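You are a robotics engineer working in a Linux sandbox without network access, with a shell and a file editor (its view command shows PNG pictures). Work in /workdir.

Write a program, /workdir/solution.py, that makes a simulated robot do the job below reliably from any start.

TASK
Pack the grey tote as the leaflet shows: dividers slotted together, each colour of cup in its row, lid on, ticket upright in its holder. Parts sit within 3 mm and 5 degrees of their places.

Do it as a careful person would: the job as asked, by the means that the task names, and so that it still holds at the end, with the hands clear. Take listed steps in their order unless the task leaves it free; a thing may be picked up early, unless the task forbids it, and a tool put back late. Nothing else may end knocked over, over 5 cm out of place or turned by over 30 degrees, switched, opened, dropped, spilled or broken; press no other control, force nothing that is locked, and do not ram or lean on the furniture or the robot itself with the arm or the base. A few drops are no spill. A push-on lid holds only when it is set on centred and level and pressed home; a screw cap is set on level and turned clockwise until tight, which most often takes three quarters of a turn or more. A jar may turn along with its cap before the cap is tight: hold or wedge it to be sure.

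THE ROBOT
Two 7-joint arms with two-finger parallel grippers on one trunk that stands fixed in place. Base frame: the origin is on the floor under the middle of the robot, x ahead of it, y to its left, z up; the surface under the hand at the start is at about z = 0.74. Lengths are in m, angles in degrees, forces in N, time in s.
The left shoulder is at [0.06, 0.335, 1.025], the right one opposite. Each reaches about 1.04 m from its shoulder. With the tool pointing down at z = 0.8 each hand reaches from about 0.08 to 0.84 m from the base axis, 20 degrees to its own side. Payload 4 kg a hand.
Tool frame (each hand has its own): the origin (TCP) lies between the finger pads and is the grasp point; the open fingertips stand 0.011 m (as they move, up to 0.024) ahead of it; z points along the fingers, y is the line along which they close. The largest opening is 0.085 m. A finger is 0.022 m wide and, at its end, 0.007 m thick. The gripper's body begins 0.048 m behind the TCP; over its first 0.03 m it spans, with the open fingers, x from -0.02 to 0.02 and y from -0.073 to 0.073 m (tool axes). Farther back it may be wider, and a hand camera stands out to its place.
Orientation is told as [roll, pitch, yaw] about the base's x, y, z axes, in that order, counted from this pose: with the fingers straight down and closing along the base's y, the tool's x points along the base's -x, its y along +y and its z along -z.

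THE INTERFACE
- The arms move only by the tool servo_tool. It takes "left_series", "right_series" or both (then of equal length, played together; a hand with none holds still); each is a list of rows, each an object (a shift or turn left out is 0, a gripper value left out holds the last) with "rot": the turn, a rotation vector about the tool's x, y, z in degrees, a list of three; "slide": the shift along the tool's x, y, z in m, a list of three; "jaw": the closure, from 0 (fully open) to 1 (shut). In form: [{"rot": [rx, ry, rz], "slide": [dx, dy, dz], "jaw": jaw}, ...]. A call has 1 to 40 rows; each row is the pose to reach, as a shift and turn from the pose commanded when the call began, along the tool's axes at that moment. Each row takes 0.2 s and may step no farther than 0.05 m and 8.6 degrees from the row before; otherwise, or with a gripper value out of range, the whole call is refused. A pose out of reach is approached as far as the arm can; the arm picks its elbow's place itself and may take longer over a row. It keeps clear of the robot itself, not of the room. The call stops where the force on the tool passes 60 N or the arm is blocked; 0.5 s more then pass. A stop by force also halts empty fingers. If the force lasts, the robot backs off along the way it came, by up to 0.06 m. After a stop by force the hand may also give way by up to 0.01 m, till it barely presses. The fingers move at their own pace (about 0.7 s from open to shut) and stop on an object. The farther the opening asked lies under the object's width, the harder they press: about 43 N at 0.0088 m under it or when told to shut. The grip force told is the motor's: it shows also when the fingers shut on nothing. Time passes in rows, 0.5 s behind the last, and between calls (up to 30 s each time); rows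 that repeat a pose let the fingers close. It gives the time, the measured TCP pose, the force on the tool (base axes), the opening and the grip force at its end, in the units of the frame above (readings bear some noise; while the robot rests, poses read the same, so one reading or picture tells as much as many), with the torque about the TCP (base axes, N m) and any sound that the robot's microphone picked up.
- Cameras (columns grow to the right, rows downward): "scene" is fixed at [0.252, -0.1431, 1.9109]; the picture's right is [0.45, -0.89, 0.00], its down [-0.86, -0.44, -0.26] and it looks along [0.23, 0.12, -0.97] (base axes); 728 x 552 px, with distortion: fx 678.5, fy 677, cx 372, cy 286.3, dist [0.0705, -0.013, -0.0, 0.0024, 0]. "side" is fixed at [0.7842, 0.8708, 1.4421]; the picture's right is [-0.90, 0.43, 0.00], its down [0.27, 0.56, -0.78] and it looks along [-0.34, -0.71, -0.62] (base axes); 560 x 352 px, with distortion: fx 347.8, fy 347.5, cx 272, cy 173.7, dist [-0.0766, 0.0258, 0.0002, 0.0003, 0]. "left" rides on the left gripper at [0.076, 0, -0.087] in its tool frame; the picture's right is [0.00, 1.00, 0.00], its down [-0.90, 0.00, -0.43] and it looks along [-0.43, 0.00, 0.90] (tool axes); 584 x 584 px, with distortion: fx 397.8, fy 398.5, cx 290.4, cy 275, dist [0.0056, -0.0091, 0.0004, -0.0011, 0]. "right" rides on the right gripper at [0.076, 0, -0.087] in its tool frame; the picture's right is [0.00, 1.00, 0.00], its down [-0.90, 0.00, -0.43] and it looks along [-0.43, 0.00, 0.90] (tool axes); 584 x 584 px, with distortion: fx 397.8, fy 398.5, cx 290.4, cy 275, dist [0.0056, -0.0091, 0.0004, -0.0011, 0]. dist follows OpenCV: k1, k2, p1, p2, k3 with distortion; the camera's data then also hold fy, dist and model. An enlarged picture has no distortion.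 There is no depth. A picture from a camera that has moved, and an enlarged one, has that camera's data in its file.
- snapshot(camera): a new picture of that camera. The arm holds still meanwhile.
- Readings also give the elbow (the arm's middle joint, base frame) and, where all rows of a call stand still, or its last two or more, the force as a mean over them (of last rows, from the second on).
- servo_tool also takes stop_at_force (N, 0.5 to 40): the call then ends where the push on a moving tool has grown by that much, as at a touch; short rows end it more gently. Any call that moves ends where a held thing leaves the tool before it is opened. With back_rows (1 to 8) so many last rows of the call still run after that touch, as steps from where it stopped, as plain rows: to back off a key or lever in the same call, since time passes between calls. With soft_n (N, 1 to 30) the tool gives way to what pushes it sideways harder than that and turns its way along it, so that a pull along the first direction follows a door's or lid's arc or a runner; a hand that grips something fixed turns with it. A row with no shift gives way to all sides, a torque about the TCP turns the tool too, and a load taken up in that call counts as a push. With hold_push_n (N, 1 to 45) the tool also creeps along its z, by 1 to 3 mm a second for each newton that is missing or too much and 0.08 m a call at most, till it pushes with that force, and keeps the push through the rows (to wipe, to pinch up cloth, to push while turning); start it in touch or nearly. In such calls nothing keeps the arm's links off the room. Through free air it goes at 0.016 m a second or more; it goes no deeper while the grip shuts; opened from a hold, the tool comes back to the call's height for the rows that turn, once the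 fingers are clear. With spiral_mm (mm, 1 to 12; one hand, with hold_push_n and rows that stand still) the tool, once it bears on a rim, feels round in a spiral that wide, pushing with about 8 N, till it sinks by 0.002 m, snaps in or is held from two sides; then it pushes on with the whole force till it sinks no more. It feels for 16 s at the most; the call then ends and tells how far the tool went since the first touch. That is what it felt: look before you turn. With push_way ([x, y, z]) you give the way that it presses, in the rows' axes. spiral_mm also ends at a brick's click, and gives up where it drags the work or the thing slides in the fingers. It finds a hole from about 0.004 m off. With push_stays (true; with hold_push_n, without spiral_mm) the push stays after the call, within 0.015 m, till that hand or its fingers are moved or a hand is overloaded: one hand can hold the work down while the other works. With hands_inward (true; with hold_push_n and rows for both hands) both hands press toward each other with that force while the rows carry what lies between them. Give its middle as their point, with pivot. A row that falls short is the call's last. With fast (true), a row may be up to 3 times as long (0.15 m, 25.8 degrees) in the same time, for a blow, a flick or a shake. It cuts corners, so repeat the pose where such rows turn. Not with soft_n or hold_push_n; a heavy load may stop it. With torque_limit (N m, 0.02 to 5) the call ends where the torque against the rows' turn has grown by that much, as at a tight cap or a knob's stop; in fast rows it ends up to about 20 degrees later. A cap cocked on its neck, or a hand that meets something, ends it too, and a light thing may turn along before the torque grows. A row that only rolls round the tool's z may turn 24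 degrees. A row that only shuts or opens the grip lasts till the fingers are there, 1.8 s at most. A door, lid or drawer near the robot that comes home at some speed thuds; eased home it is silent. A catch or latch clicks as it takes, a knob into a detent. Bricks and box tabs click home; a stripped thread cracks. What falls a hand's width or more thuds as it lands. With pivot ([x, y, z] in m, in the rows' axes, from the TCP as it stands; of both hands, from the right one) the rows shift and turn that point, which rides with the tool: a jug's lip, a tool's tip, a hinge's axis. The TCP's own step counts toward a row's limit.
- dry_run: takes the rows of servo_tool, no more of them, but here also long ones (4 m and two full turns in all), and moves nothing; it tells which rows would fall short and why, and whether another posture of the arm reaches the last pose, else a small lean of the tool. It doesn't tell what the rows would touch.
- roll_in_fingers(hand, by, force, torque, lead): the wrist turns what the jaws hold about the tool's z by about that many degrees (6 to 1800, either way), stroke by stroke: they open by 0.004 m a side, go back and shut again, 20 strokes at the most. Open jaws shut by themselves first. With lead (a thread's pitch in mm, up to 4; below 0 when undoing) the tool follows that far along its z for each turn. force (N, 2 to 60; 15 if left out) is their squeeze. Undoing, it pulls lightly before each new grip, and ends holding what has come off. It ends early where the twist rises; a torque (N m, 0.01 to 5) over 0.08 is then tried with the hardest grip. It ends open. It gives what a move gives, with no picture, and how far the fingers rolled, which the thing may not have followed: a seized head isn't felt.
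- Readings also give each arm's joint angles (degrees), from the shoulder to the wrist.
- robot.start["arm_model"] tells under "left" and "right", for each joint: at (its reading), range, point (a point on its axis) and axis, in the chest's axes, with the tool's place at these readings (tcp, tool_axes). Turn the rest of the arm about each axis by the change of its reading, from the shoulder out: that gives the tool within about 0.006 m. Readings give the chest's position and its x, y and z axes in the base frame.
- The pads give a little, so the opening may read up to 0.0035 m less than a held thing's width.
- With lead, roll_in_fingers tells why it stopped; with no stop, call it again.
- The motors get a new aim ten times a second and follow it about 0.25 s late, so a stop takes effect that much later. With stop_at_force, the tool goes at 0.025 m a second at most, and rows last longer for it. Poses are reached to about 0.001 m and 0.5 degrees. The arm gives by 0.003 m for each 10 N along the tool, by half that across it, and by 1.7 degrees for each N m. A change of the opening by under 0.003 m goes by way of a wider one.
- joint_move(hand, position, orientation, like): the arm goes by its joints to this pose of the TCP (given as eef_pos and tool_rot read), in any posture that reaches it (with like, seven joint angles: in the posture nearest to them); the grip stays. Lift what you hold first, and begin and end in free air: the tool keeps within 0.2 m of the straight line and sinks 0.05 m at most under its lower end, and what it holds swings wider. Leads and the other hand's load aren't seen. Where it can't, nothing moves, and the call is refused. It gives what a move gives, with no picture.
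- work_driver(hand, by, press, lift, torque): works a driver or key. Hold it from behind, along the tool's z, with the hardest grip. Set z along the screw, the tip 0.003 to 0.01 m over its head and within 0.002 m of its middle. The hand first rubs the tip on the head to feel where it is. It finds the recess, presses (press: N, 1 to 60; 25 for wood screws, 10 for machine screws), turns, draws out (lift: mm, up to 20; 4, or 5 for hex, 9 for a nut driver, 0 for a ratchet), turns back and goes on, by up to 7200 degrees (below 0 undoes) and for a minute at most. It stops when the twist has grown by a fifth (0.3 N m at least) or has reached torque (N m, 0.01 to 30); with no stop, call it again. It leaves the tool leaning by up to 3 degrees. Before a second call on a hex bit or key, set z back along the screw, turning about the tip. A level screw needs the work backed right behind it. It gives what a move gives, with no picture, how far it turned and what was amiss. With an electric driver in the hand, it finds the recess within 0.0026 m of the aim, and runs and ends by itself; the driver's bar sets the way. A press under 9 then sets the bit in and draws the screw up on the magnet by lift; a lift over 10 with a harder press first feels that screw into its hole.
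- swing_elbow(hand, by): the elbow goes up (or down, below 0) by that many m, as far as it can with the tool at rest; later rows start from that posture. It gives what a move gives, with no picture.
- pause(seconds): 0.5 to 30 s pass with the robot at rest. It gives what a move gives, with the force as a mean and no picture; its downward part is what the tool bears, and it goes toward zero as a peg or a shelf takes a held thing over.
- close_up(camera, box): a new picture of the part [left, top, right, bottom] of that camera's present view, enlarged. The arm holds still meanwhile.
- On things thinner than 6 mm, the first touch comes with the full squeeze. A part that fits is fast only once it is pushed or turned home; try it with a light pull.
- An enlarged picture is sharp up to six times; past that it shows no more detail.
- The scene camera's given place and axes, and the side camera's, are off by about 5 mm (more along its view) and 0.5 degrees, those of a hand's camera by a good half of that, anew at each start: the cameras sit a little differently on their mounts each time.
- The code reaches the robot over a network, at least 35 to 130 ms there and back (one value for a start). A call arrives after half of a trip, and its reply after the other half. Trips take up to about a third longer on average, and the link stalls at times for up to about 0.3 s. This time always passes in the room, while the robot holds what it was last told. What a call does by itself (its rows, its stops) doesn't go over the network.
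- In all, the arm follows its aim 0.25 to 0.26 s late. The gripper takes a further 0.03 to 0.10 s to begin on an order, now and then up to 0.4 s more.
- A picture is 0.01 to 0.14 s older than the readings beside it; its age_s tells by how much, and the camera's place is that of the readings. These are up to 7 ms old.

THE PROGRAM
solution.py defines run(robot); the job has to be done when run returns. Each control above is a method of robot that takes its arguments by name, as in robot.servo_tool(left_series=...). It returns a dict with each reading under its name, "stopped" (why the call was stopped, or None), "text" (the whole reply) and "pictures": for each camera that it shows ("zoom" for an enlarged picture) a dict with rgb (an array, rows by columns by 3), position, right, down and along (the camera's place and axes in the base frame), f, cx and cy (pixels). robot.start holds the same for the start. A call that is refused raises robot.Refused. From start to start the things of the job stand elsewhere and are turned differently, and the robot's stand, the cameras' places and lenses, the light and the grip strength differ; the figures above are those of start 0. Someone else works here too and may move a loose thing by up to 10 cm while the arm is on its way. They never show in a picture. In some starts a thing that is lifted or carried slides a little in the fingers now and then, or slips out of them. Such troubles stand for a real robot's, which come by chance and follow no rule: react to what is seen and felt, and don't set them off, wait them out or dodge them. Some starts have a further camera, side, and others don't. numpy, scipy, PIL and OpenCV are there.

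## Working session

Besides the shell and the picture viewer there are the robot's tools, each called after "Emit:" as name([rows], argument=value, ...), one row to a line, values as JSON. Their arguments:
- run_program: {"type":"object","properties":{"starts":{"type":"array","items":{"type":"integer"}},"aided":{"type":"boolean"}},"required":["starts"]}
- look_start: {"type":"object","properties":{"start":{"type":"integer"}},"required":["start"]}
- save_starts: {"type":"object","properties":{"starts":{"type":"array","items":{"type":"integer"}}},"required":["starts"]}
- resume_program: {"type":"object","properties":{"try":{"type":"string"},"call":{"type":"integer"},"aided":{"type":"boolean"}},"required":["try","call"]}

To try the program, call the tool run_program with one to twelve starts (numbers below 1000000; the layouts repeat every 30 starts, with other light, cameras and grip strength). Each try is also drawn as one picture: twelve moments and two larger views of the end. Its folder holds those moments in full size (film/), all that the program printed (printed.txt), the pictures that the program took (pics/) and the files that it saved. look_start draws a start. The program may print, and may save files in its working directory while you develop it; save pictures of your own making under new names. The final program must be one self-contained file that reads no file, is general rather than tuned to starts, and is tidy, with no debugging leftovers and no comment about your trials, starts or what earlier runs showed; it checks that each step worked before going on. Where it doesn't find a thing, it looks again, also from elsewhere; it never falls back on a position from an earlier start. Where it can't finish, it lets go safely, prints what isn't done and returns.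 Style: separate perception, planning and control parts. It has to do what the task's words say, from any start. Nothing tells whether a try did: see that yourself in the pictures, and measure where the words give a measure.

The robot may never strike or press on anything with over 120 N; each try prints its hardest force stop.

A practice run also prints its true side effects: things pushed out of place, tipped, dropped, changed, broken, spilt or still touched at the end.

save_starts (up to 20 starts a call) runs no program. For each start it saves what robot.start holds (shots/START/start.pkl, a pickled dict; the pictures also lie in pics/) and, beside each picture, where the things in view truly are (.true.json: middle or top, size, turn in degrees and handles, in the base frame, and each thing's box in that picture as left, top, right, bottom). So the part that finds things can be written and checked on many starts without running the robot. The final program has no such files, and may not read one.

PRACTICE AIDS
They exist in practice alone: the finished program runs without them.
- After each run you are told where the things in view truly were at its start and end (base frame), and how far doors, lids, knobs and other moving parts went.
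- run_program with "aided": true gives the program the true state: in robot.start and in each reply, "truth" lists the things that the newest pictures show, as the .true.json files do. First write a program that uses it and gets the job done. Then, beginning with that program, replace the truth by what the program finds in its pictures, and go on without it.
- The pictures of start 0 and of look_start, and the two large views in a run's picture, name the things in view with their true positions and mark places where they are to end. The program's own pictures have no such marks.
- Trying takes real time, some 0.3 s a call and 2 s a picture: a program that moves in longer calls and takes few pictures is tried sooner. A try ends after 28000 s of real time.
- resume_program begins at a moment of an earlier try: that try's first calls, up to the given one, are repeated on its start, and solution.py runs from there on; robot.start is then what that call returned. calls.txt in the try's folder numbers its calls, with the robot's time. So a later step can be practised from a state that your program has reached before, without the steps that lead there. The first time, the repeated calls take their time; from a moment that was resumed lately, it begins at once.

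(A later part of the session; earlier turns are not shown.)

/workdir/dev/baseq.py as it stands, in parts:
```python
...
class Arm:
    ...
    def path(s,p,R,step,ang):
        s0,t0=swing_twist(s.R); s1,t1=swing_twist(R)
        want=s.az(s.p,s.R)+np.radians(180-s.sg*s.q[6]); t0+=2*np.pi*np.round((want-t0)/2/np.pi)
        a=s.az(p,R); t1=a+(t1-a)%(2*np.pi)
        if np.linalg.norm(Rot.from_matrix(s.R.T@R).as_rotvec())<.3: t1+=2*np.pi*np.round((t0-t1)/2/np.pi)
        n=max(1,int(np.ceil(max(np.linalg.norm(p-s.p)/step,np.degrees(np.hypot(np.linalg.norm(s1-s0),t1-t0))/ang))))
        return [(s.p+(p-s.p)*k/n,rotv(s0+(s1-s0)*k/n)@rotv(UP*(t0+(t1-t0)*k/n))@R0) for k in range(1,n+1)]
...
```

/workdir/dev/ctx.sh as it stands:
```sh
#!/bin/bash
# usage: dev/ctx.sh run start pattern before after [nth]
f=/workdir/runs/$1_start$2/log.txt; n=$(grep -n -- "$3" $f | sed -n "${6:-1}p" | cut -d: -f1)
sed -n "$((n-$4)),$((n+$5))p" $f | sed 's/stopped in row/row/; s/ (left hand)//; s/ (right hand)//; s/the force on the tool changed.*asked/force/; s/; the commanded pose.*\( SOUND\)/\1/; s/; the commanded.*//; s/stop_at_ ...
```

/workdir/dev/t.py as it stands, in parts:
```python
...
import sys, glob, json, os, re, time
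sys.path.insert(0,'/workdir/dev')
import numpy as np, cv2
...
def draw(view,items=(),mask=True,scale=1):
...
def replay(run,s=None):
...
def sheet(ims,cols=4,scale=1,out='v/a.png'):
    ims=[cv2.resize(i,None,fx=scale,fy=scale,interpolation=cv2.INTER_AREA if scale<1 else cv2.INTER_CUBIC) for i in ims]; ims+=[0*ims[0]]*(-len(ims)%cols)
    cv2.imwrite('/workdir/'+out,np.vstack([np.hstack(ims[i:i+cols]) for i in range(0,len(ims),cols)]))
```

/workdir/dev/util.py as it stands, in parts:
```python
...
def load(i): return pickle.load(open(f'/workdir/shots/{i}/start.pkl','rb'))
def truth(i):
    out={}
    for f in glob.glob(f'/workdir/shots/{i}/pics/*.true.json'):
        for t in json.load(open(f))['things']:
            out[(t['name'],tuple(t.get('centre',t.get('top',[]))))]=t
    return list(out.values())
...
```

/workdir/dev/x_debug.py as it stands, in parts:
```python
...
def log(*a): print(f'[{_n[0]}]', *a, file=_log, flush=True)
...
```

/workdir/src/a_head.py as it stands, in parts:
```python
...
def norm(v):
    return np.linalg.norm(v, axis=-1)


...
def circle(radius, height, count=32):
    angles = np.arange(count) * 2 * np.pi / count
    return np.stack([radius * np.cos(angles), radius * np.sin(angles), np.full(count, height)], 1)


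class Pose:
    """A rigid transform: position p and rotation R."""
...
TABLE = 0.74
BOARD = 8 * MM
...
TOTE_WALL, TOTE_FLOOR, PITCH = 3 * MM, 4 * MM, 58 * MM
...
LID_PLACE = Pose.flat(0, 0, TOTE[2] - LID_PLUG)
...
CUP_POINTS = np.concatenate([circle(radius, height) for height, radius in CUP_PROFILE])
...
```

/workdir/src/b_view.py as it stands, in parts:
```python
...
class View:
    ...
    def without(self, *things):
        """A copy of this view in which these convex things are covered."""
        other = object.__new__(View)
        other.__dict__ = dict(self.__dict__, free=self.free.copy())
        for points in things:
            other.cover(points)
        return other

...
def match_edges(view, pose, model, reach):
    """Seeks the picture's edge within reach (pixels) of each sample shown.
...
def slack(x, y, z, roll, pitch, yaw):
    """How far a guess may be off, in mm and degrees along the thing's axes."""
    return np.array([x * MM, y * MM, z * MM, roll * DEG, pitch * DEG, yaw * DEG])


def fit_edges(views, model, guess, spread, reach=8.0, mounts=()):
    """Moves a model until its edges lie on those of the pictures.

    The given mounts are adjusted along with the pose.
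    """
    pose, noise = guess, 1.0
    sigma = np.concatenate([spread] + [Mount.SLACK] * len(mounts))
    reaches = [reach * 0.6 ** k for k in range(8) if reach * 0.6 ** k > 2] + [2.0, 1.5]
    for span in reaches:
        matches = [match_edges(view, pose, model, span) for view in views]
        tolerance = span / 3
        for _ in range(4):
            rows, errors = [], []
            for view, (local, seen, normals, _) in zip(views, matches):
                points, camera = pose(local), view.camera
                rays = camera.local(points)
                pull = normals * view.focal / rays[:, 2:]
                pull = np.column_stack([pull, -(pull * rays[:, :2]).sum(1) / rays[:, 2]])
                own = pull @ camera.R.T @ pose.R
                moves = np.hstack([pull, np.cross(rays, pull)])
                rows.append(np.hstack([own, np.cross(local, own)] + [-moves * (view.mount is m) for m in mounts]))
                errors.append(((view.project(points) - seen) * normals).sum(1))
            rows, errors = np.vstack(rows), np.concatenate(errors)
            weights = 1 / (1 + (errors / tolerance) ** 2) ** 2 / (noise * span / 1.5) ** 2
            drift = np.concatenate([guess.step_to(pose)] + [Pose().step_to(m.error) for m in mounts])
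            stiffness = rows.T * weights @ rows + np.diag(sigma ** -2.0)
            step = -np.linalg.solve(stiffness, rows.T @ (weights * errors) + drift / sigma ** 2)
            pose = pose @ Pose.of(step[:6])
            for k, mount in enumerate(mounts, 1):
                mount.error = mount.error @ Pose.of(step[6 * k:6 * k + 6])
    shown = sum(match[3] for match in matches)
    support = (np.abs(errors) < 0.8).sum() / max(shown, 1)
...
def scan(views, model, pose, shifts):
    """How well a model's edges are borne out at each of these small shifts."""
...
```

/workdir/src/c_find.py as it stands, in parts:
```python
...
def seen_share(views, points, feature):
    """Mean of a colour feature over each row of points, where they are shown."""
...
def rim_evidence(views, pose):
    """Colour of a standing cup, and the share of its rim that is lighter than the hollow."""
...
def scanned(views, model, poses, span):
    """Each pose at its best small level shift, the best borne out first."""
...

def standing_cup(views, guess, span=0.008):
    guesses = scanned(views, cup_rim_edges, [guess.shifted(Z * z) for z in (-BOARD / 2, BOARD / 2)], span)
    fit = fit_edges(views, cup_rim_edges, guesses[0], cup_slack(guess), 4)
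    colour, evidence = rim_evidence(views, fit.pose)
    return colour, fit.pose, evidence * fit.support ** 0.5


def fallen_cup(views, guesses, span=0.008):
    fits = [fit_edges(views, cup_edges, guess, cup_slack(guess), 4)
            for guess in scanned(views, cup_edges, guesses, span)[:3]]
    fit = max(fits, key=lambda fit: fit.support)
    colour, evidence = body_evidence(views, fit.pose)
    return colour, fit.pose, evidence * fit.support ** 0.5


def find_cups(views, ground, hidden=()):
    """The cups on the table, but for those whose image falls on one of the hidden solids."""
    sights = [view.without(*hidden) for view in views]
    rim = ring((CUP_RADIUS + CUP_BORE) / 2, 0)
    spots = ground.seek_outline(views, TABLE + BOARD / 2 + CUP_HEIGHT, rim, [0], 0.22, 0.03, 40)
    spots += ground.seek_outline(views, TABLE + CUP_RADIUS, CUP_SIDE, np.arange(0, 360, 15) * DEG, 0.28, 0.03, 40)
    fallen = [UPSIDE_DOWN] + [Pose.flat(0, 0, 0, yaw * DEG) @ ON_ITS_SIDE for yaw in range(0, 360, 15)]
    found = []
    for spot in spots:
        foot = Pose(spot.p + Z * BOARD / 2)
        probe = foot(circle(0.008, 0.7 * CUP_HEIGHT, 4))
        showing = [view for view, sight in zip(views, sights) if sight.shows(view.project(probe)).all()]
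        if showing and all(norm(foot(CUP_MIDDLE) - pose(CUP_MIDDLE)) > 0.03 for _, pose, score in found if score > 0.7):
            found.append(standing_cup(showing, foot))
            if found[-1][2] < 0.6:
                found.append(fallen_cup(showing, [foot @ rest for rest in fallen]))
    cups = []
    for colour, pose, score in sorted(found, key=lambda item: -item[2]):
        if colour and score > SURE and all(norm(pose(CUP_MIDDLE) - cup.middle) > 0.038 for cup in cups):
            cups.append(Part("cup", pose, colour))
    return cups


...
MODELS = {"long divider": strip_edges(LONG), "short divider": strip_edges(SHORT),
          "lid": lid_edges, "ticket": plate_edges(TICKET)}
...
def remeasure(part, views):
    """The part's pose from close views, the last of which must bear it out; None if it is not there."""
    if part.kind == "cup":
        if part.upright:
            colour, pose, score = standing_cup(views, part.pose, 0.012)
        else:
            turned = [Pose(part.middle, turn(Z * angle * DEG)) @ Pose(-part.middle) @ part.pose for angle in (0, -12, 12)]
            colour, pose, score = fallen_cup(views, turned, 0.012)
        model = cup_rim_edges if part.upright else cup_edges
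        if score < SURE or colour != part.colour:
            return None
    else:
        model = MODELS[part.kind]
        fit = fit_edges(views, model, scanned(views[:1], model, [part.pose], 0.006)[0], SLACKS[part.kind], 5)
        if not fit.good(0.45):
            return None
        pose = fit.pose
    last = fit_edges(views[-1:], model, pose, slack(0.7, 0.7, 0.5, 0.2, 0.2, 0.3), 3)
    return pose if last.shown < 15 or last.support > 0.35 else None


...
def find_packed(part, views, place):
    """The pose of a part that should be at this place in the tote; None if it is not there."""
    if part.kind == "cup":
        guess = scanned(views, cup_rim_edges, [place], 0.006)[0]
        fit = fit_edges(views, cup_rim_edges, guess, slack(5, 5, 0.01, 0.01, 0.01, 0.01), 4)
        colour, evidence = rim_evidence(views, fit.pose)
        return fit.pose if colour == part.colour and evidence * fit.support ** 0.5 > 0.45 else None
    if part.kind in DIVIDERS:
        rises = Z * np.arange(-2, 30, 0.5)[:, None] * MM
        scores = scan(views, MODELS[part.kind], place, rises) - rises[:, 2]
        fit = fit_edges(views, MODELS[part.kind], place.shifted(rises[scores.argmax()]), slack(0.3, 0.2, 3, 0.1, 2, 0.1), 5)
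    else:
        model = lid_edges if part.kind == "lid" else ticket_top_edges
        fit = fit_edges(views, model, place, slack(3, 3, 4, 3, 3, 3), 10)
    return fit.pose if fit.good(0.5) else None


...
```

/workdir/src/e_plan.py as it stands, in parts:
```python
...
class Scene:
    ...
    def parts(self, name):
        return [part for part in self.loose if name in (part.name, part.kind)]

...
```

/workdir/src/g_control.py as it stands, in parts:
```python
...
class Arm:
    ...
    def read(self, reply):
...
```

```bash
cd /workdir && for r in 011_start3 012_start2 012_start3; do echo == $r; cut -c1-210 runs/$r/printed.txt | head -24; done; sed -n '/^def run/,$p' runs/012_start2/solution.py | cut -c1-220
```

```text
== 011_start3
long [-0.2 -0.1  0.3] [-0.   0.2  0. ] | pause [-0.2 -0.1  0.3] [0. 0. 0.] | zero [-0.2 -0.1  0.3] [0. 0. 0.] | 
long+2 [ 0.3 -0.2  0.4] [-0.1  0.1 -0. ] | zero [ 0.3 -0.3  0.6] [0. 0. 0.] | zero [ 0.3 -0.3  0.5] [0. 0. 0.] | 
s0.0005 [-0.2 -0.3  0.5] [0. 0. 0.] | s0.002 [ 0.4 -0.1 -0.7] [-0.1  0.1 -0. ] | s0.005 [ 0.1 -0.6 -0.5] [-0.1  0.1 -0. ] | 
s0.0005 [-0.6 -0.4 -0.4] [0. 0. 0.] | s0.002 [-0.3  0.   0.1] [0. 0. 0.] | s0.005 [-0.3 -0.7  0.1] [-0.   0.1 -0. ] | 
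s0.0005 [-0.9 -0.8  0.2] [0. 0. 0.] | s0.002 [ 0.3 -0.4  0.4] [-0.   0.1 -0. ] | s0.005 [-0.4 -0.4  0.1] [-0.   0.1 -0. ] | 
s0.01 [-0.4 -0.1  0.8] [-0.1 -0.  -0. ] | s0.02 [-0.4 -0.9  0.3] [-0.1 -0.  -0. ] | s0.04 [-0.9  0.2  0.8] [-0.2 -0.  -0.1] | 
s0.01 [-0.9  0.1  0.7] [0. 0. 0.] | s0.02 [-0.3  0.1  0.4] [0. 0. 0.] | s0.04 [-1.  -0.6 -0.5] [0.1 0.1 0. ] | 
slow0.01 [-0.2 -0.3 -0.5] [0. 0. 0.] | slow0.02 [ 0.1 -0.5  0.3] [-0.1 -0.  -0. ] | slow0.04 [-0.2 -0.1 -0.1] [-0.1  0.1 -0. ] | 
slow0.01 [-0.5 -0.6  0. ] [0. 0. 0.] | slow0.02 [ 0.6 -0.4  0.2] [0. 0. 0.] | slow0.04 [-0.4 -0.2  0.6] [0. 0. 0.] | 
f0.01 [ 0.  -0.1  0.2] [0. 0. 0.] | f0.02 [-0.4 -0.5  0.1] [0. 0. 0.] | f0.04 [-0.5 -0.1  0.3] [0. 0. 0.] | 
f0.01 [-0.4 -0.5  0. ] [-0.   0.1 -0. ] | f0.02 [-0.9  0.3 -0.7] [-0.   0.1 -0. ] | f0.04 [-0.3 -0.4  0. ] [-0.   0.1 -0.1] | 
jaw [-0.4 -0.2  0. ] [0. 0. 0.] | jaw [-0.4 -0.2  0. ] [0. 0. 0.] | jaw [-0.4 -0.2  0. ] [0. 0. 0.] | 
Traceback (most recent call last):
  File "solution.py", line 74, in run
    pic=robot.snapshot(camera='right'); rep('snap',pic); print(np.round(pic['pictures']['right']['position']-(A.p+A.R@CAM),4))
                                        ~~~^^^^^^^^^^^^
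  File "solution.py", line 53, in rep
    A.sync(d); print(tag,np.round((A.p-Cp)*1000,1),np.round(Rot.from_matrix(A.R@CR.T).as_rotvec(degrees=True),2),end=' | ')
    ~~~~~~^^^
  File "solution.py", line 16, in sync
== 012_start2
d18 j0.7 p0 r0  e0 [-0.5 -0.2 -0.1] w 25.5>25.5 g0.1 F[0.1, -1.0, 0.7] hand [0. 0. 0.] tilt 1 e1 [ 0.7 -0.6  0.4] end [-1.  1.  0.] 0
d26 j0.7 p0 r0  e0 [ 0.4  0.  -0.3] w 20.3>20.6 g0.0 F[0.0, 0.3, 2.8] hand [ 0.  1. -0.] tilt 0 e1 [-0.6  0.   0.9] end [-0.  0.  0.] 0
d34 j0.7 p0 r0  e0 [-0.3  0.2  0.2] w 9.8>9.8 g0.1 F[-0.2, 0.2, 1.5] hand [ 1. -1. -1.] tilt 1 e1 [1.  0.5 0.7] end [ 0. -1.  0.] 0
d26 j0.8 p0 r0  e0 [ 0.2 -0.1  0.3] w 13.7>15.0 g0.1 F[-0.7, -0.9, 1.3] hand [ 0. -0. -1.] tilt 0 e1 [-0.9 -0.3  1.2] end [-0.  0.  0.] 0
d34 j0.82 p0 r0  e0 [-0.3 -1.   0.6] w 9.3>9.3 g0.2 F[-0.1, 0.0, 0.6] hand [ 0. -0. -1.] tilt 1 e1 [-0.2  0.4  0.9] end [0. 1. 0.] 0
d18 j0.8 p0 r0  e0 [-0.6 -0.4 -0.5] w 16.7>16.7 g0.0 F[-0.5, 0.4, 2.4] hand [ 0.  0. -1.] tilt 1 e1 [0.9 0.8 0.6] end [-1.  0.  0.] 0
d26 j0.7 p10 r0  e0 [ 0.4 -0.2 -0.4] w 18.2>18.5 g0.1 F[-1.2, 0.3, 2.0] hand [ 1. -0. -1.] tilt 1 e1 [ 0.8 -0.2  1.8] end [ 1. -1.  0.] 0
d26 j0.8 p10 r0  e0 [0.2 0.2 0. ] w 13.0>14.0 g0.1 F[-0.2, -0.6, 1.4] hand [ 1. -1. -1.] tilt 2 e1 [1.  0.7 0.6] end [ 1. -1.  0.] 0
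d18 j0.8 p16 r0  e0 [0.2 0.4 0.1] w 16.5>17.1 g0.1 F[-0.1, -0.2, 2.2] hand [ 2. -2. -1.] tilt 2 e1 [0.4 0.  0.8] end [1. 0. 0.] 0
d26 j0.8 p16 r0  e0 [-0.3 -0.1  0.3] w 12.2>12.9 g0.1 F[-0.4, 0.5, 2.0] hand [ 1. -0. -0.] tilt 1 e1 [-0.2  0.   0.8] end [1. 0. 0.] 0
d26 j0.8 p0 r10  e0 [0.2 0.5 0. ] w 14.6>15.7 g0.1 F[0.7, 2.0, 2.0] hand [-1. -3. -0.] tilt 1 e1 [-0.9 -0.   0.7] end [-1. -3.  0.] 0
d18 j0.8 p0 r15  e0 [0.1 0.2 0.6] w 17.1>17.1 g0.0 F[-0.3, 1.3, 1.4] hand [-0. -3. -1.] tilt 2 e1 [ 0.2 -0.2  1. ] end [-0. -4.  0.] 0
d14 j0.7 p25 r0  e0 [-0.3  0.4  0.1] w 25.5>25.3 g0.0 F[0.9, -0.3, 1.1] hand [ -1.  -4. -80.] tilt 0 e1 [ 0.4  0.2 10.3] end [2. 1. 0.] 0
== 012_start3
d18 j0.7 p0 r0  e0 [-0.2  0.1  0. ] w 23.2>23.2 g0.0 F[-1.1, -0.3, 0.6] hand [-0. -1. -1.] tilt 0 e1 [0.2 0.3 0.6] end [-0. -0.  0.] 0
d26 j0.7 p0 r0  e0 [ 0.1  0.  -0.4] w 20.8>21.4 g0.1 F[-1.2, 0.8, 4.4] hand [-1. -1. -1.] tilt 3 e1 [ 0.1 -0.8  1.4] end [-2.  1.  0.] 0
d34 j0.7 p0 r0  e0 [0.3 0.4 0. ] w 10.5>10.5 g0.1 F[0.7, 0.5, 1.0] hand [-0. -0. -1.] tilt 0 e1 [ 0.  -1.   0.3] end [0. 0. 0.] 0
d26 j0.8 p0 r0  e0 [ 0.1  0.  -0.3] w 14.1>15.2 g0.0 F[-1.1, 0.3, 1.4] hand [-0. -1. -1.] tilt 1 e1 [-0.1  1.5  0.7] end [ 0. -1.  0.] 0
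d34 j0.82 p0 r0  e0 [ 0.1  0.5 -0.3] w 9.2>9.2 g0.0 F[0.2, 0.2, 1.1] hand [-0. -0.  0.] tilt 1 e1 [1.1 0.  0. ] end [-0.  0.  0.] 0
d18 j0.8 p0 r0  e0 [-0.2  0.2 -0.2] w 16.4>16.8 g0.0 F[-0.1, 0.0, 0.9] hand [-1. -1.  0.] tilt 1 e1 [-0.7 -1.1  0.3] end [-0.  0.  0.] 0
d26 j0.7 p10 r0  e0 [0.4 0.3 0.2] w 19.9>19.9 g0.0 F[0.7, 0.4, 2.1] hand [ 1. -1. -0.] tilt 1 e1 [-1.  0.  1.] end [2. 0. 0.] 0
d26 j0.8 p10 r0  e0 [ 0.   0.4 -0.4] w 13.7>15.6 g0.1 F[-1.9, 0.5, 1.7] hand [ 0. -1. -2.] tilt 2 e1 [-0.3  0.7  1.3] end [ 1. -1.  0.] 0
d18 j0.8 p16 r0  e0 [ 0.1 -0.4  0.2] w 16.6>16.6 g0.1 F[-0.7, -0.1, 2.4] hand [ 1.  0. -1.] tilt 1 e1 [ 0.4 -0.1  1.2] end [ 1. -1.  0.] 0
d26 j0.8 p16 r0  e0 [ 0.2 -0.2 -0.5] w 13.3>14.2 g0.0 F[-0.4, -0.8, 1.2] hand [ 2. -1. -0.] tilt 1 e1 [0.2 0.7 0.5] end [ 2. -1.  0.] 0
d26 j0.8 p0 r10  e0 [0.4 0.2 0.3] w 15.5>16.0 g0.0 F[-0.1, 1.5, 2.6] hand [-1. -4. -2.] tilt 1 e1 [-0.6 -0.2  1.1] end [-0. -2.  0.] 0
d18 j0.8 p0 r15  e0 [0.3 0.2 0.1] w 17.7>17.7 g0.1 F[1.1, -0.1, 2.4] hand [-1. -4. -1.] tilt 3 e1 [0.4 1.3 0.8] end [-2. -3.  0.] 0
d14 j0.7 p25 r0  e0 [ 0.5  0.  -0.3] w 27.2>25.7 g0.1 F[1.3, -0.2, 3.1] hand [  2.  -1. -79.] tilt 0 e1 [ 0.3 -0.1 10.5] end [3. 0. 0.] 0
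def run(robot):
    R=Arm(robot,'right')
    R.go([0.5,-0.3,1.1],rpy(0,0,-180))
    T=robot.snapshot(camera='scene')['truth']
    cs=[t for t in T if 'cup' in t['name'] and t['tilt']<5]
    cs.sort(key=lambda t:np.linalg.norm(np.array(t['centre'])[:2]-[0.55,-0.35]))
    def tr(t,at):
        Ts=[u for u in R.snap()['truth'] if t['name']==u['name']]
        return min(Ts,key=lambda u:np.linalg.norm(np.array(u['centre'])-at))
    k=0
    for depth,jaw,pit,rol in [(.018,.7,0,0),(.026,.7,0,0),(.034,.7,0,0),(.026,.8,0,0),(.034,.82,0,0),(.018,.8,0,0),(.026,.7,10,0),(.026,.8,10,0),(.018,.8,16,0),(.026,.8,16,0),(.026,.8,0,10),(.018,.8,0,15),(.014,.7,25,0)]
        t=cs[k%3]; k+=1; c=np.array(t['centre'])
        M=rpy(0,0,-180)@rotv(np.radians([rol,-pit,0])); mid=c+UP*(0.023-(depth-.007)/2)
        p=mid-M[:,2]*(0.0245-0.007-(depth-.007)/2)
        R.go(p+UP*0.1,M,jaw=1); R.go(p+UP*(depth+.005),M,step=.02); settle(R,p+UP*(depth+.005),M); d=R.go(p,M,step=0.02,stop_at_force=5); st=d['stopped']; settle(R,p,M)
        e0=R.p-p; R.jaw(jaw); d=R.last; w=d['right_width']; g=d['right_grasp_force']; F=d['right_wrist_force']; p1=R.p.copy()
        R.go(p+UP*0.08,M,step=.02); R.go(p+[0,.1,.08],M); R.go(p+UP*0.08,M); w2=R.last['right_width']; u=tr(t,R.p); e=np.array(u['centre'])-R.p-(c-p)
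        R.go(p+UP*0.012,M,step=.02); settle(R,p+UP*.012,M); d=R.go(p-UP*0.004,M,step=0.005,stop_at_force=4); e1=R.p-p; R.jaw(1); R.go(R.p+UP*0.07,step=.02)
        v=tr(t,c)
        print(f"d{depth*1e3:.0f} j{jaw} p{pit} r{rol} {st or ''} e0",np.round(e0*1e3,1),f"w {w*1e3:.1f}>{w2*1e3:.1f} g{g} F{F} hand",np.round(e*1e3),'tilt',u['tilt'],'e1',np.round(e1*1e3,1),'end',np.round((np.array(v['ce
        t['centre']=v['centre']
```

```bash
cd /workdir && grep -B3 "HELD None" runs/016_start122/log.txt | grep look; cat > /tmp/a.py <<'E'
import sys,re; sys.path.insert(0,'/workdir/dev')
from t import *
L=open('runs/016_start122/log.txt').read().split('\n')
R=replay('016',122); ims=[]; last=None; k=0
for l in L:
    m=re.search(r'look (\d+) ',l)
    if m: last=int(m[1])
    if 'HELD' in l:
        k+=1
        if 'None' in l or k in (2,8,10,15):
            v=R[last]; e=v.tool@v.load.pose
            f=fit_edges([v],cup_edges,e,slack(2,1,3,1.5,1.5,0.01),12); print(last,l,f.support,f.shown)
            ims.append(draw(v,[(e,cup_edges),(f.pose,cup_edges,(0,255,0))],True,2)[400:1100,240:940])
sheet(ims,3,.8)
E
python3 /tmp/a.py
```

```text
[361]    look 65 r pack/fill/stand_cup/bring
[541]    look 89 r pack/fill/stand_cup/bring
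55 [272] HELD [-0.6 -0.2 -0.7  0.3  0.5  0. ] 0.5645161290322581 62
65 [361] HELD None 0.2833333333333333 60
77 [435] HELD [-0.4  0.1 -2.6 -0.1  1.2 -0. ] 0.421875 64
83 [495] HELD [-1.4  0.3 -1.  -1.   0.7  0. ] 0.5846153846153846 65
89 [541] HELD None 0.25396825396825395 63
98 [605] HELD [-0.8  0.1 -1.2 -0.7  0.3  0. ] 0.5692307692307692 65
```

View /workdir/v/a.png

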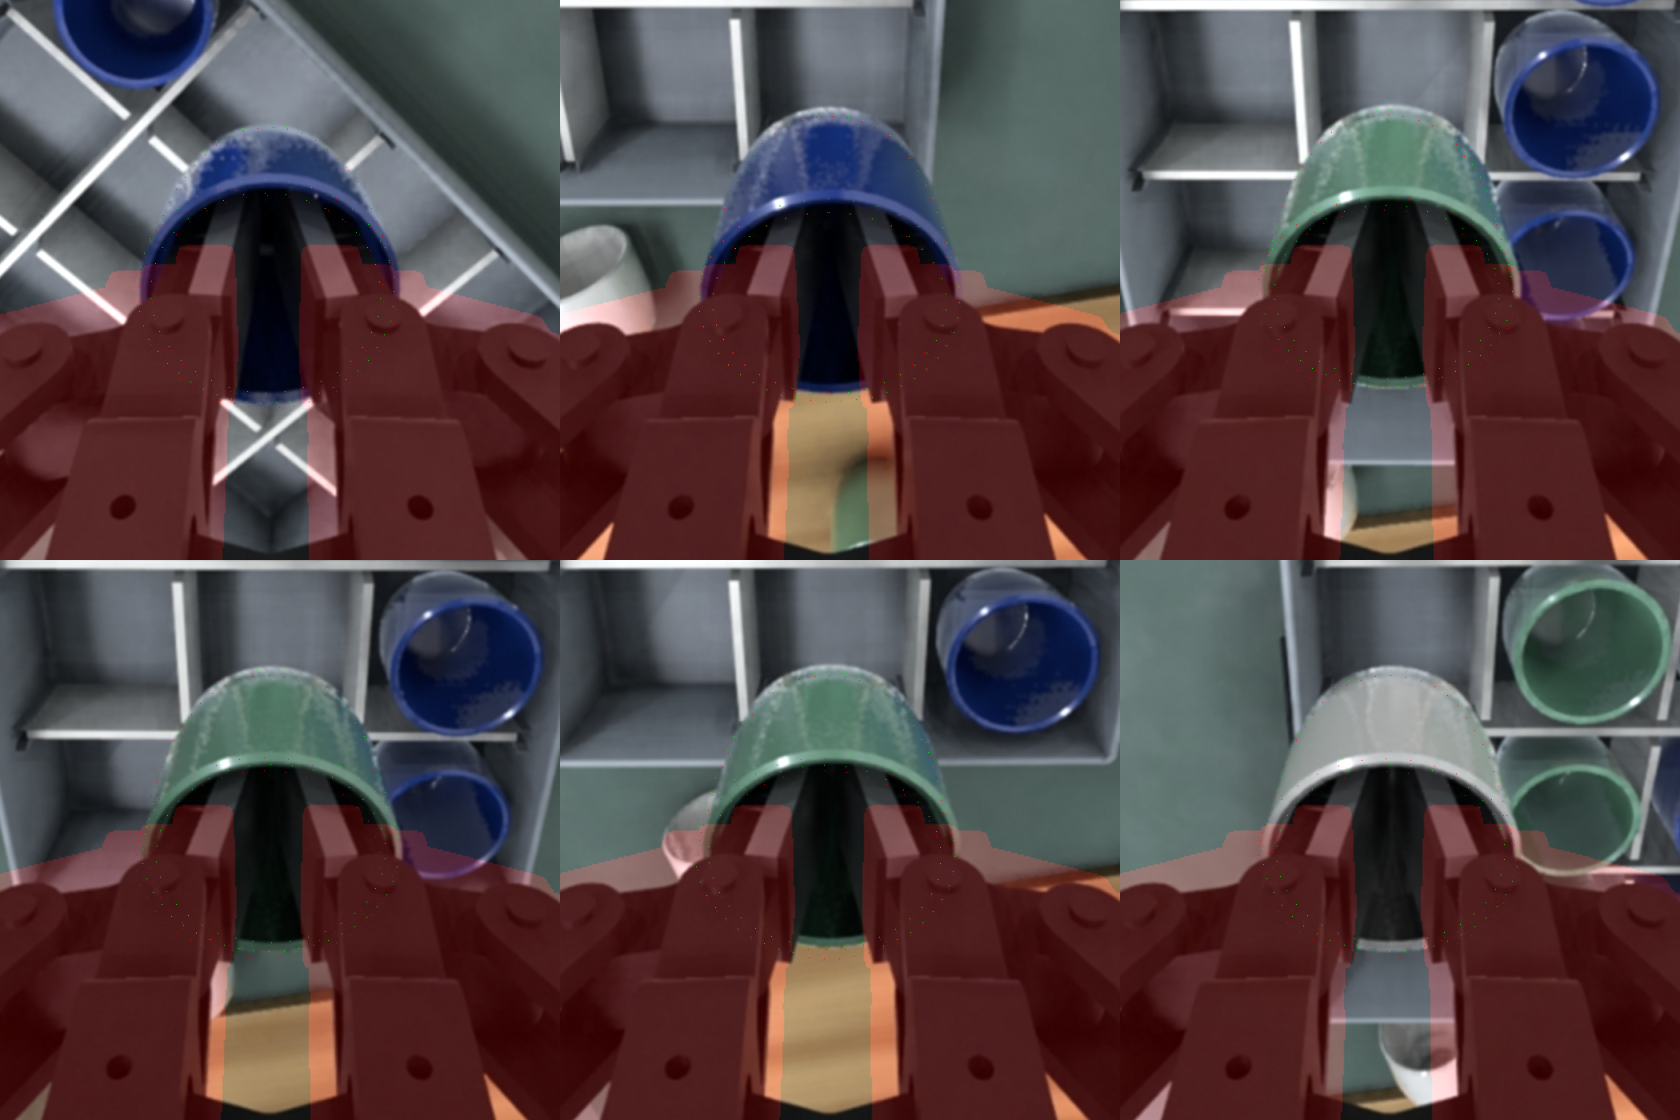

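```bash
cd /workdir && python3 - <<'E'
p='src/b_view.py'; s=open(p).read()
s=s.replace('''    The given mounts are adjusted along with the pose.
    """
    pose, noise = guess, 1.0
''','''    The given mounts are adjusted along with the pose. Very close pictures show
    more than the model holds, so their pixels are counted in coarser grains.
    """
    pose = guess
    grains = [np.clip(0.16 / norm(guess(model(view, guess)[:, 0]) - view.camera.p).min(), 1, 2.2) for view in views]
''')
s=s.replace('''        matches = [match_edges(view, pose, model, span) for view in views]
        tolerance = span / 3
''','''        matches = [match_edges(view, pose, model, span * grain) for view, grain in zip(views, grains)]
''')
s=s.replace('''            for view, (local, seen, normals, _) in zip(views, matches):
                points, camera = pose(local), view.camera
''','''            for view, grain, (local, seen, normals, _) in zip(views, grains, matches):
                points, camera, normals = pose(local), view.camera, normals / grain
''')
s=s.replace('weights = 1 / (1 + (errors / tolerance) ** 2) ** 2 / (noise * span / 1.5) ** 2','weights = 1 / (1 + (3 * errors / span) ** 2) ** 2 / (span / 1.5) ** 2')
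open(p,'w').write(s)
E
cat > /tmp/a.py <<'E'
import sys,re; sys.path.insert(0,'/workdir/dev')
from t import *
rows=[]
for s in (120,121,122,125,126,127,128,129):
  R=replay('016',s); T=[t for t in truth(s%30) if 'cup' in t['name']]
  for i in range(len(R)):
    v=R[i]
    if v.tag.endswith('fill/take') and v.opening<0.002:
        cups=[c for c in v.scene.loose if c.kind=='cup' and c.upright]
        if not cups: continue
        c=min(cups,key=lambda c:norm((c.pose.p-v.tool.p)[:2]))
        t=min(T,key=lambda t:norm(np.array(t['centre'][:2])-c.pose.p[:2]))
        if norm(np.array(t['centre'][:2])-c.pose.p[:2])>0.006: continue
        tz=t['centre'][2]-0.023
        col,p,sc=standing_cup([v],c.pose,0.012)
        wood=seen_share([v.without(p(CUP_POINTS))],np.concatenate([p(circle(r,0,32)) for r in (0.024,0.03)])[None],woodiness)[0]
        q=fit_edges([v],cup_rim_edges,Pose((*p.p[:2],tz)),slack(5,5,.01,.01,.01,.01),6)
        rows.append((s,i,c.colour,tz*1e3,c.pose.p[2]*1e3,p.p[2]*1e3,wood,sc,*((q.pose.p[:2]-t['centre'][:2])*1e3)))
for r in rows:
    if abs(r[4]-r[3])>2.5 or abs(r[5]-r[3])>2.5 or abs(r[6]-(r[3]>744))>0.3 or r[7]<0.65: print(*r[:3],np.round(r[3:],2))
a=np.array([r[3:] for r in rows]); print(len(a),'sweep sd',(a[:,1]-a[:,0]).std(),'hover',(a[:,2]-a[:,0]).mean(),(a[:,2]-a[:,0]).std(),'xy',a[:,5:].std(0))
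E
python3 /tmp/a.py
```

```text
120 61 green [748.   749.33 748.8    0.58   0.84  -0.2    0.53]
120 66 white [740.   741.44 737.44   0.     0.   -12.41 -11.83]
122 57 blue [748.   750.37 747.95   0.24   0.91  -0.79  -2.63]
122 67 green [740.   740.25 736.25   0.     0.   -11.19 -12.28]
122 70 green [740.   740.25 736.25   0.     0.   -11.19 -12.28]
122 79 white [740.   741.45 737.45   0.     0.   -11.62 -12.9 ]
122 88 white [740.   741.45 736.91   0.     0.     9.     5.65]
122 91 white [740.   741.45 736.8    0.     0.    10.33   6.21]
122 97 white [748.   747.82 748.57   0.53   1.    -0.12  -2.29]
122 100 white [740.   746.97 741.26   0.     0.97  -0.21  -1.14]
125 39 blue [740.   740.6  744.81   0.     0.64   1.59   0.55]
125 43 blue [740.   744.81 749.19   0.     0.08 -11.41  -6.3 ]
125 66 green [740.   743.31 740.09   0.     0.73   0.84   0.68]
126 50 green [740.   740.51 736.51   0.     0.    12.     4.66]
126 56 green [748.   741.41 748.44   0.99   0.94   0.52   0.6 ]
128 52 blue [748.   749.76 752.83   0.72   0.7    0.16   0.2 ]
128 53 blue [748.   752.84 748.47   0.73   0.83   2.13  -1.03]
128 89 green [748.   748.83 752.62   0.78   0.71   0.08   0.24]
128 90 green [748.   752.64 748.41   0.64   0.9    2.84  -0.92]
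129 48 blue [748.   747.98 752.03   0.35   0.64  -1.66  -0.57]
129 57 white [740.   740.47 736.47   0.     0.     9.92   4.66]
66 sweep sd 1.657543781051028 hover 0.2937838356490822 2.0280689354612322 xy [4.15 3.45]
```

```bash
cd /workdir && cat > /tmp/a.py <<'E'
import sys,re; sys.path.insert(0,'/workdir/dev')
from t import *
rows=[]
for run,s in [('016',s) for s in (120,121,122,125,126,127,128,129)]+[('015',0),('015',4)]:
  R=replay(run,s); T=[t for t in truth(s%30) if 'cup' in t['name']]
  for i in range(len(R)):
    v=R[i]
    if v.tag.endswith('/take') and v.opening<0.002:
        cups=[c for c in v.scene.loose if c.kind=='cup' and c.upright]
        if not cups: continue
        c=min(cups,key=lambda c:norm((c.pose.p-v.tool.p)[:2]))
        t=min(T,key=lambda t:norm(np.array(t['centre'][:2])-c.pose.p[:2]))
        if norm(np.array(t['centre'][:2])-c.pose.p[:2])>0.006 or norm((c.pose.p-v.tool.p)[:2])>0.02: continue
        tz=t['centre'][2]-0.023
        gs=[scanned([v],cup_rim_edges,[Pose((*c.pose.p[:2],z))],0.012)[0] for z in (0.74,0.748)]
        fs=[fit_edges([v],cup_rim_edges,g,slack(5,5,.01,.01,.01,.01),4) for g in gs]
        sc=[scan([v],cup_rim_edges,f.pose,np.zeros((1,3)))[0] for f in fs]
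        p=fs[0].pose
        w=[seen_share([v.without(p(CUP_POINTS))],np.concatenate([p(circle(r,0,32)) for r in rr])[None],woodiness)[0] for rr in ((0.016,0.02,0.024),(0.03,0.036))]
        rows.append((s,i,c.colour,tz*1e3,fs[1].support-fs[0].support,sc[1]-sc[0],*w,*((fs[int(tz>.744)].pose.p[:2]-t['centre'][:2])*1e3)))
a=np.array([r[3:] for r in rows]); on=a[:,0]>744
for k,n in enumerate(['dsupport','dscan','wood near','wood far'],1): print(n,'table',np.sort(a[~on,k])[-6:],'board',np.sort(a[on,k])[:6])
print(len(a),a[:,5:].std(0),np.abs(a[:,5:]).max(0))
E
python3 /tmp/a.py
```

```text
dsupport table [-0.42 -0.4  -0.31 -0.24 -0.23  0.05] board [0.26 0.26 0.32 0.32 0.32 0.34]
dscan table [-0.12 -0.11 -0.1  -0.1  -0.09  0.04] board [0.   0.06 0.06 0.07 0.08 0.08]
wood near table [0. 0. 0. 0. 0. 0.] board [0.1  0.25 0.3  0.4  0.76 0.79]
wood far table [0.12 0.13 0.18 0.22 0.25 0.3 ] board [0.25 0.35 0.37 0.46 0.5  0.57]
75 [1.28 1.22] [8.94 7.24]
```

```bash
cd /workdir && python3 - <<'E'
p='src/c_find.py'; s=open(p).read()
i=s.index('def standing_cup'); j=s.index('def fallen_cup')
s=s[:i]+'''def standing_cup(views, spot, span=0.008, levels=(TABLE, TABLE + BOARD)):
    """Colour, pose and certainty of a cup that stands near this spot, on one of the levels."""
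    guesses = [scanned(views, cup_rim_edges, [Pose((*spot[:2], height))], span)[0] for height in levels]
    fit = max((fit_edges(views, cup_rim_edges, guess, slack(5, 5, 0.2, 0.05, 0.05, 0.01), 4) for guess in guesses),
              key=lambda fit: fit.support)
    colour, evidence = rim_evidence(views, fit.pose)
    return colour, fit.pose, evidence * fit.support ** 0.5


'''+s[j:]
s=s.replace('found.append(standing_cup(showing, foot))','found.append(standing_cup(showing, foot.p))')
s=s.replace('''            colour, pose, score = standing_cup(views, part.pose, 0.012)''','''            levels = (TABLE + TOTE_FLOOR,) if part.place else (TABLE, TABLE + BOARD)
            colour, pose, score = standing_cup(views, part.pose.p, 0.012, levels)''')
s=s.replace('''        guess = scanned(views, cup_rim_edges, [place], 0.006)[0]
        fit = fit_edges(views, cup_rim_edges, guess, slack(5, 5, 0.01, 0.01, 0.01, 0.01), 4)
        colour, evidence = rim_evidence(views, fit.pose)
        return fit.pose if colour == part.colour and evidence * fit.support ** 0.5 > 0.45 else None
''','''        colour, pose, score = standing_cup(views, place.p, 0.006, place.p[2:])
        return Pose(pose.p, place.R) if colour == part.colour and score > 0.45 else None
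''')
open(p,'w').write(s)
E
for s in 120 122 126 127 128; do echo $s; grep "PACKED.*cup" runs/016_start$s/log.txt | sed 's/.*PACKED //; s/ cup//; s/\[ */[/' | awk '{printf "%s %s %s|", substr($1,1,1),$2,$3}'; echo; done; grep -h "PACKED.*div\|TAMP" runs/016*/log.txt | sed 's/.*PACKED.*divider//; s/\[ */[/' | awk '{printf "%s ", $3}'; echo; dev/ctx.sh 016 122 "PACKED.*cup" 16 0 2
```

```text
120
b [1. 0.6|b [0.4 -0.1|b [0.3 1.1|b [0.6 0.6|g [0.4 -0.3|g [-0.1 0.5|g [0.6 -0.7|g [-4.9 3.1|g [0.8 -0.5|w [1.2 0.4|w [-0.3 -0.1|w [1.1 1.|w [-0.5 0.3|b [1.2 -0.5|b [-0.1 -0.8|b [0.4 0.4|b [0.7 -0.3|g [0.3 -0.7|g [-0.6 -0.1|g [0.4 -1.3|g [1. -1.2|w [1.4 -0.5|w [-0.5 -1.|w [1. 0.9|w [-0.1 -0.5|
122
b [-0.2 -0.1|b [0.3 -1.3|b [-0.2 0.5|b [-2.5 -1.6|b [-1.8 1.2|b [0.8 0.4|g [1.3 -0.6|g [-2.4 1.7|g [-0.3 -0.2|g [-0. 0.7|g [-2.5 -0.3|g [-3.6 -0.|g [-1.9 0.3|w [0.1 0.7|w [0.9 1.1|w [-1.2 1.1|w [1. -0.1|b [3.4 1.|b [0.3 -1.3|b [-0.1 0.7|b [0.5 0.3|g [0.7 -0.4|g [-3.1 0.1|g [-0.4 0.8|g [-1.6 0.4|w [0.4 1.2|w [0.6 1.3|w [-1. 1.1|w [1.1 -0.1|b [3.5 0.7|b [-0.6 0.6|g [-3.1 -0.2|g [-0.2 0.1|
126
b [0.4 -0.1|b [-0.7 0.2|b [2.2 0.2|b [-0. -0.4|b [0.6 -0.|g [-0.1 -0.4|g [0.4 0.4|g [0.1 0.7|g [-0. -0.1|w [0.3 0.4|w [0.1 1.5|w [-0.4 -0.2|w [-0.4 0.7|b [0.8 -0.4|b [-0.9 -0.1|b [0.5 -0.6|b [0.5 0.7|g [0.1 -0.6|g [0.1 0.2|g [0.2 0.4|g [-0.1 -0.2|w [0.4 0.8|w [0.1 1.7|w [-0.6 0.1|w [-0.4 1.1|
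127
b [0.9 -0.7|b [1. 0.6|b [1.1 0.7|b [-0.5 0.6|g [-0.3 1.|g [0.1 0.5|g [0.1 -0.2|g [-0.5 -0.7|w [1.4 0.4|w [-0.1 1.2|w [0.2 -0.1|w [0.1 0.1|b [1.5 -1.1|b [1.3 0.4|b [0.1 0.5|b [-0.7 0.4|g [0.2 1.2|g [0.4 0.8|g [0.2 0.1|g [-0.7 -0.3|w [1.5 0.9|w [0.2 1.5|w [-0. 0.2|w [-0.2 0.5|
128
b [0.3 0.9|b [0.3 -0.2|b [0.4 -0.|b [0.4 -0.3|g [1.4 -0.1|g [0.5 0.1|g [-0. -0.2|g [0.1 -0.4|w [1.3 -0.4|w [1.1 0.4|w [0.5 0.2|w [0.8 -0.1|b [0.1 0.9|b [-0.2 -0.1|b [-0.2 0.|b [0.1 -0.3|g [1.1 -0.|g [0.2 0.3|g [-0.4 0.|g [-0.2 -0.2|w [1.1 -0.4|w [0.7 0.4|w [1.2 0.1|w [0.9 -0.2|
-1. -0.3 -0.5 -0.4 0.3 -0.4 -0. 0. 0.2 0.4 -0.4 0.7 -1. -0.3 -0.2 -0.4 -0.3 -0.3 0.3 -0.2 0.8 0.5 0.2 0. 0.5 0.5 0.6 0.4 0.3 0.4 0.2 0.6 -0.4 -0.3 -0. 0.4 0.4 -0.5 -0.1 -0.5 0.4 -0.7 0.9 -0.1 
[270] TOTE [613.4  50.2 740. ] yaw -101.9 tilt 0.0
[271] s r 7  [676.2  66.2 876.4] w14.4 el13 F [0.  0.6 0.2]  
[272]    look 55 r pack/fill/stand_cup/bring
[272] TOTE [613.3  52.3 740. ] yaw -101.9 tilt 0.0
[272] HELD [-0.6 -0.2 -0.7  0.3  0.5  0. ]
[273] s r 2  [674.6  69.3 851.7] w14.4 el13 F [ 0.   0.2 -0.7]  
[274] s r 1  [674.7  69.2 852.1] w14.4 el14 F [ 0.6 -0.4 -0.2]  
[275] s r 1  [674.4  67.8 851.1] w14.4 el13 F [0.  0.1 0.6]  
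[276] s r 4 {'saf': 4} [675.6  66.6 789.7] w14.4 el13 F [0.7 0.8 0.9]  
[276] LOWER left -0.4
[277] s r 1  [674.3  66.8 789.7] w14.4 el13 F [-0.9  0.4  2.3]  
[278] s r 1  [674.9  67.2 789.9] w14.4 el13 F [-1.3 -0.5  3.3]  
[279] s r 1  [675.3  66.7 787.9] w0.3 el13 F [-0.4  0.1  0.4]  
[280] s r 6  [674.1  66.5 854.6] w0.3 el12 F [-0.6  0.2 -0.5]  
[281]    look 56 r pack/sits/inspect
[281] TOTE [613.7  51.7 740. ] yaw -101.9 tilt 0.0
[281] PACKED blue cup [ 0.3 -1.3 -0.   0.   0.  -0. ]
```

```bash
cd /workdir && for s in 120 122 127 128; do echo == $s; sed -n '/STEP the ticket/,$p' runs/016_start$s/log.txt | grep -v "    servo\|    swing\|sweep\|STOCK [lsgwbf]" | cut -c1-120 | head -${N:-26}; done
```

```text
== 120
[592] STEP the ticket t=1260 cpu=66
[592] TAKE ticket [386.6 254.8 749.7] yaw 89.3 tilt 0.7 left cost 1.03 free 0.014 pitch -0
[595]    look 88 l pack/fill/take/close_views
[598]    look 89 l pack/fill/take/close_views
[598] MEASURE ticket [385.4 255.6 748.3] yaw 89.2 tilt 0.6 shift [-1.2  0.8 -1.4]
[600]    look 90 l pack/fill/take
[600] MEASURE ticket [386.  255.6 748.6] yaw 88.3 tilt 0.8 shift [0.5 0.  0.3]
[608] LOWER left 0.9
[615]    look 91 l pack/fill/slide_ticket_in/bring
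[615] TOTE [483.6  59.5 740. ] yaw 96.2 tilt 0.0
[621] LOWER left 8.2
[624]    look 92 l pack/fill/slide_ticket_in/bring
[626]    look 93 l slide_ticket_in/bring/follow_tote/look_at_tote
[626] TOTE [484.4  58.2 740. ] yaw 95.8 tilt 0.0
[628]    look 94 l pack/fill/slide_ticket_in/bring
[628] TOTE [482.6  59.6 740. ] yaw 95.7 tilt 0.0
[631] LOWER left 8.3
[634]    look 95 l pack/fill/slide_ticket_in/bring
[636]    look 96 l slide_ticket_in/bring/follow_tote/look_at_tote
[636] TOTE [484.2  58.3 740. ] yaw 95.8 tilt 0.0
[638]    look 97 l pack/fill/slide_ticket_in/bring
[638] TOTE [483.1  59.5 740. ] yaw 95.8 tilt 0.0
[640] LOWER left 8.0
[643]    look 98 l pack/fill/slide_ticket_in/bring
[645]    look 99 l slide_ticket_in/bring/follow_tote/look_at_tote
[645] TOTE [484.3  58.5 740. ] yaw 95.8 tilt 0.0
== 122
[773] STEP the ticket t=1588 cpu=81
[773] TAKE ticket [439.5 258.7 749. ] yaw 89.8 tilt 0.7 left cost 0.61 free 0.014 pitch -0
[776]    look 123 l pack/fill/take/close_views
[779]    look 124 l pack/fill/take/close_views
[779] MEASURE ticket [441.1 259.5 749.8] yaw 89.8 tilt 0.2 shift [1.6 0.9 0.7]
[781]    look 125 l pack/fill/take
[781] MEASURE ticket [441.9 259.5 749.9] yaw 90.2 tilt 0.4 shift [0.8 0.  0.2]
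[784] LOWER left -1.8
[792]    look 126 l pack/fill/slide_ticket_in/bring
[792] TOTE [614.3  49.3 740. ] yaw -101.7 tilt 0.0
[796] LOWER left 33.8
[799]    look 127 l pack/fill/slide_ticket_in/bring
[799] TOTE [613.6  49.2 740. ] yaw -101.6 tilt 0.0
[803] LOWER left 9.8
[806]    look 128 l pack/fill/slide_ticket_in/bring
[806] TOTE [614.3  49.8 740. ] yaw -101.9 tilt 0.0
[808] LOWER left 9.4
[811]    look 129 l pack/fill/slide_ticket_in/bring
[813]    look 130 l slide_ticket_in/bring/follow_tote/look_at_tote
[813] TOTE [613.8  48.8 740. ] yaw -101.9 tilt 0.0
[815]    look 131 l pack/fill/slide_ticket_in/bring
[815] TOTE [614.1  48.9 740. ] yaw -101.7 tilt 0.0
[817] LOWER left 9.7
[820]    look 132 l pack/fill/slide_ticket_in/bring
[822]    look 133 l slide_ticket_in/bring/follow_tote/look_at_tote
[822] TOTE [614.4  48.9 740. ] yaw -101.8 tilt 0.0
== 127
[560] STEP the ticket t=1343 cpu=93
[560] TAKE ticket [348.6 298.9 748.2] yaw 88.6 tilt 0.0 left cost 1.15 free 0.014 pitch -0
[563]    look 97 l pack/fill/take/close_views
[566]    look 98 l pack/fill/take/close_views
[566] MEASURE ticket [342.6 297.5 749.1] yaw 89.9 tilt 0.6 shift [-6.  -1.4  0.9]
[568]    look 99 l pack/fill/take
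[584] TOTE [524.4  66.1 740. ] yaw -90.0 tilt 0.0
[584] STOCK ticket [345.6 298.6 750.7] yaw 92.7 tilt 3.2
[584] SETBACK measure the ticket is no longer where it was
[584] REGROUP the ticket is no longer where it was
[584] TAKE ticket [345.6 298.6 750.7] yaw 92.7 tilt 3.2 right cost 2.10 free 0.014 pitch 10
[587]    look 107 r pack/fill/take/close_views
[590]    look 108 r pack/fill/take/close_views
[590] MEASURE ticket [345.  299.1 749.2] yaw 92.2 tilt 3.2 shift [-0.6  0.5 -1.5]
[592]    look 109 r pack/fill/take
[592] MEASURE ticket [345.  299.1 749.2] yaw 92.1 tilt 3.2 shift [ 0. -0. -0.]
[595] LOWER left -0.3
[598] SETBACK take the ticket is not in the fingers
[598] REGROUP the ticket is not in the fingers
[599] TAKE ticket [345.  299.1 749.2] yaw 92.1 tilt 3.2 right cost 2.10 free 0.014 pitch 10
[601]    look 110 r pack/fill/take/close_views
[604]    look 111 r pack/fill/take/close_views
[621] TOTE [524.3  66.4 740. ] yaw -90.0 tilt 0.0
[621] STOCK ticket [472.9 250.6 748.6] yaw 135.4 tilt 0.7
[621] SETBACK measure the ticket is no longer where it was
[621] REGROUP the ticket is no longer where it was
== 128
[623] STEP the ticket t=1438 cpu=112
[623] TAKE ticket [350.9 200.1 751. ] yaw 93.1 tilt 0.6 right cost 1.05 free 0.014 pitch -0
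[628]    look 112 r pack/fill/take/close_views
[632]    look 113 r pack/fill/take/close_views
[650] TOTE [533.3  -4.8 740. ] yaw -146.3 tilt 0.0
[650] STOCK ticket [350.3 200.1 751.2] yaw 93.0 tilt 0.4
[650] SETBACK measure the ticket is no longer where it was
[650] REGROUP the ticket is no longer where it was
[650] TAKE ticket [350.3 200.1 751.2] yaw 93.0 tilt 0.4 left cost 1.62 free 0.014 pitch -10
[654]    look 121 l pack/fill/take/close_views
[657]    look 122 l pack/fill/take/close_views
[657] MEASURE ticket [350.5 200.8 749. ] yaw 93.2 tilt 0.5 shift [ 0.2  0.7 -2.3]
[659]    look 123 l pack/fill/take
[659] MEASURE ticket [350.5 200.7 748.9] yaw 93.2 tilt 0.5 shift [-0.  -0.1 -0. ]
[667] LOWER left -0.0
[673]    look 124 l pack/fill/slide_ticket_in/bring
[673] TOTE [532.9  -6.  740. ] yaw -146.1 tilt 0.0
[675] LOWER left 8.7
[678]    look 125 l pack/fill/slide_ticket_in/bring
[678] TOTE [533.1  -6.1 740. ] yaw -146.1 tilt 0.0
[682] LOWER left 8.8
[685]    look 126 l pack/fill/slide_ticket_in/bring
[685] TOTE [532.6  -6.1 740. ] yaw -146.3 tilt 0.0
[687] LOWER left 0.1
[692]    look 127 l pack/sits/inspect/close_views
[696]    look 128 l pack/sits/inspect/close_views
```

```bash
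cd /workdir && cat > /tmp/a.py <<'E'
import sys,re; sys.path.insert(0,'/workdir/dev')
from t import *
ims=[]
for s,idx in ((120,(88,89,90,91)),(127,(97,98,99,109)),(128,(112,113,123,124))):
    R=replay('016',s)
    for i in idx:
        v=R[i]; tk=v.scene.parts('ticket'); it=[(tk[0].pose,MODELS['ticket'],(255,0,255))] if tk else [(v.tool@v.load.pose,MODELS['ticket'],(255,0,255)),(v.scene.tote@LID_PLACE,lid_edges)]
        ims.append(draw(v,it,False,1)[:480,60:524])
sheet(ims,4,1)
E
python3 /tmp/a.py
```

```text
(no output)
```

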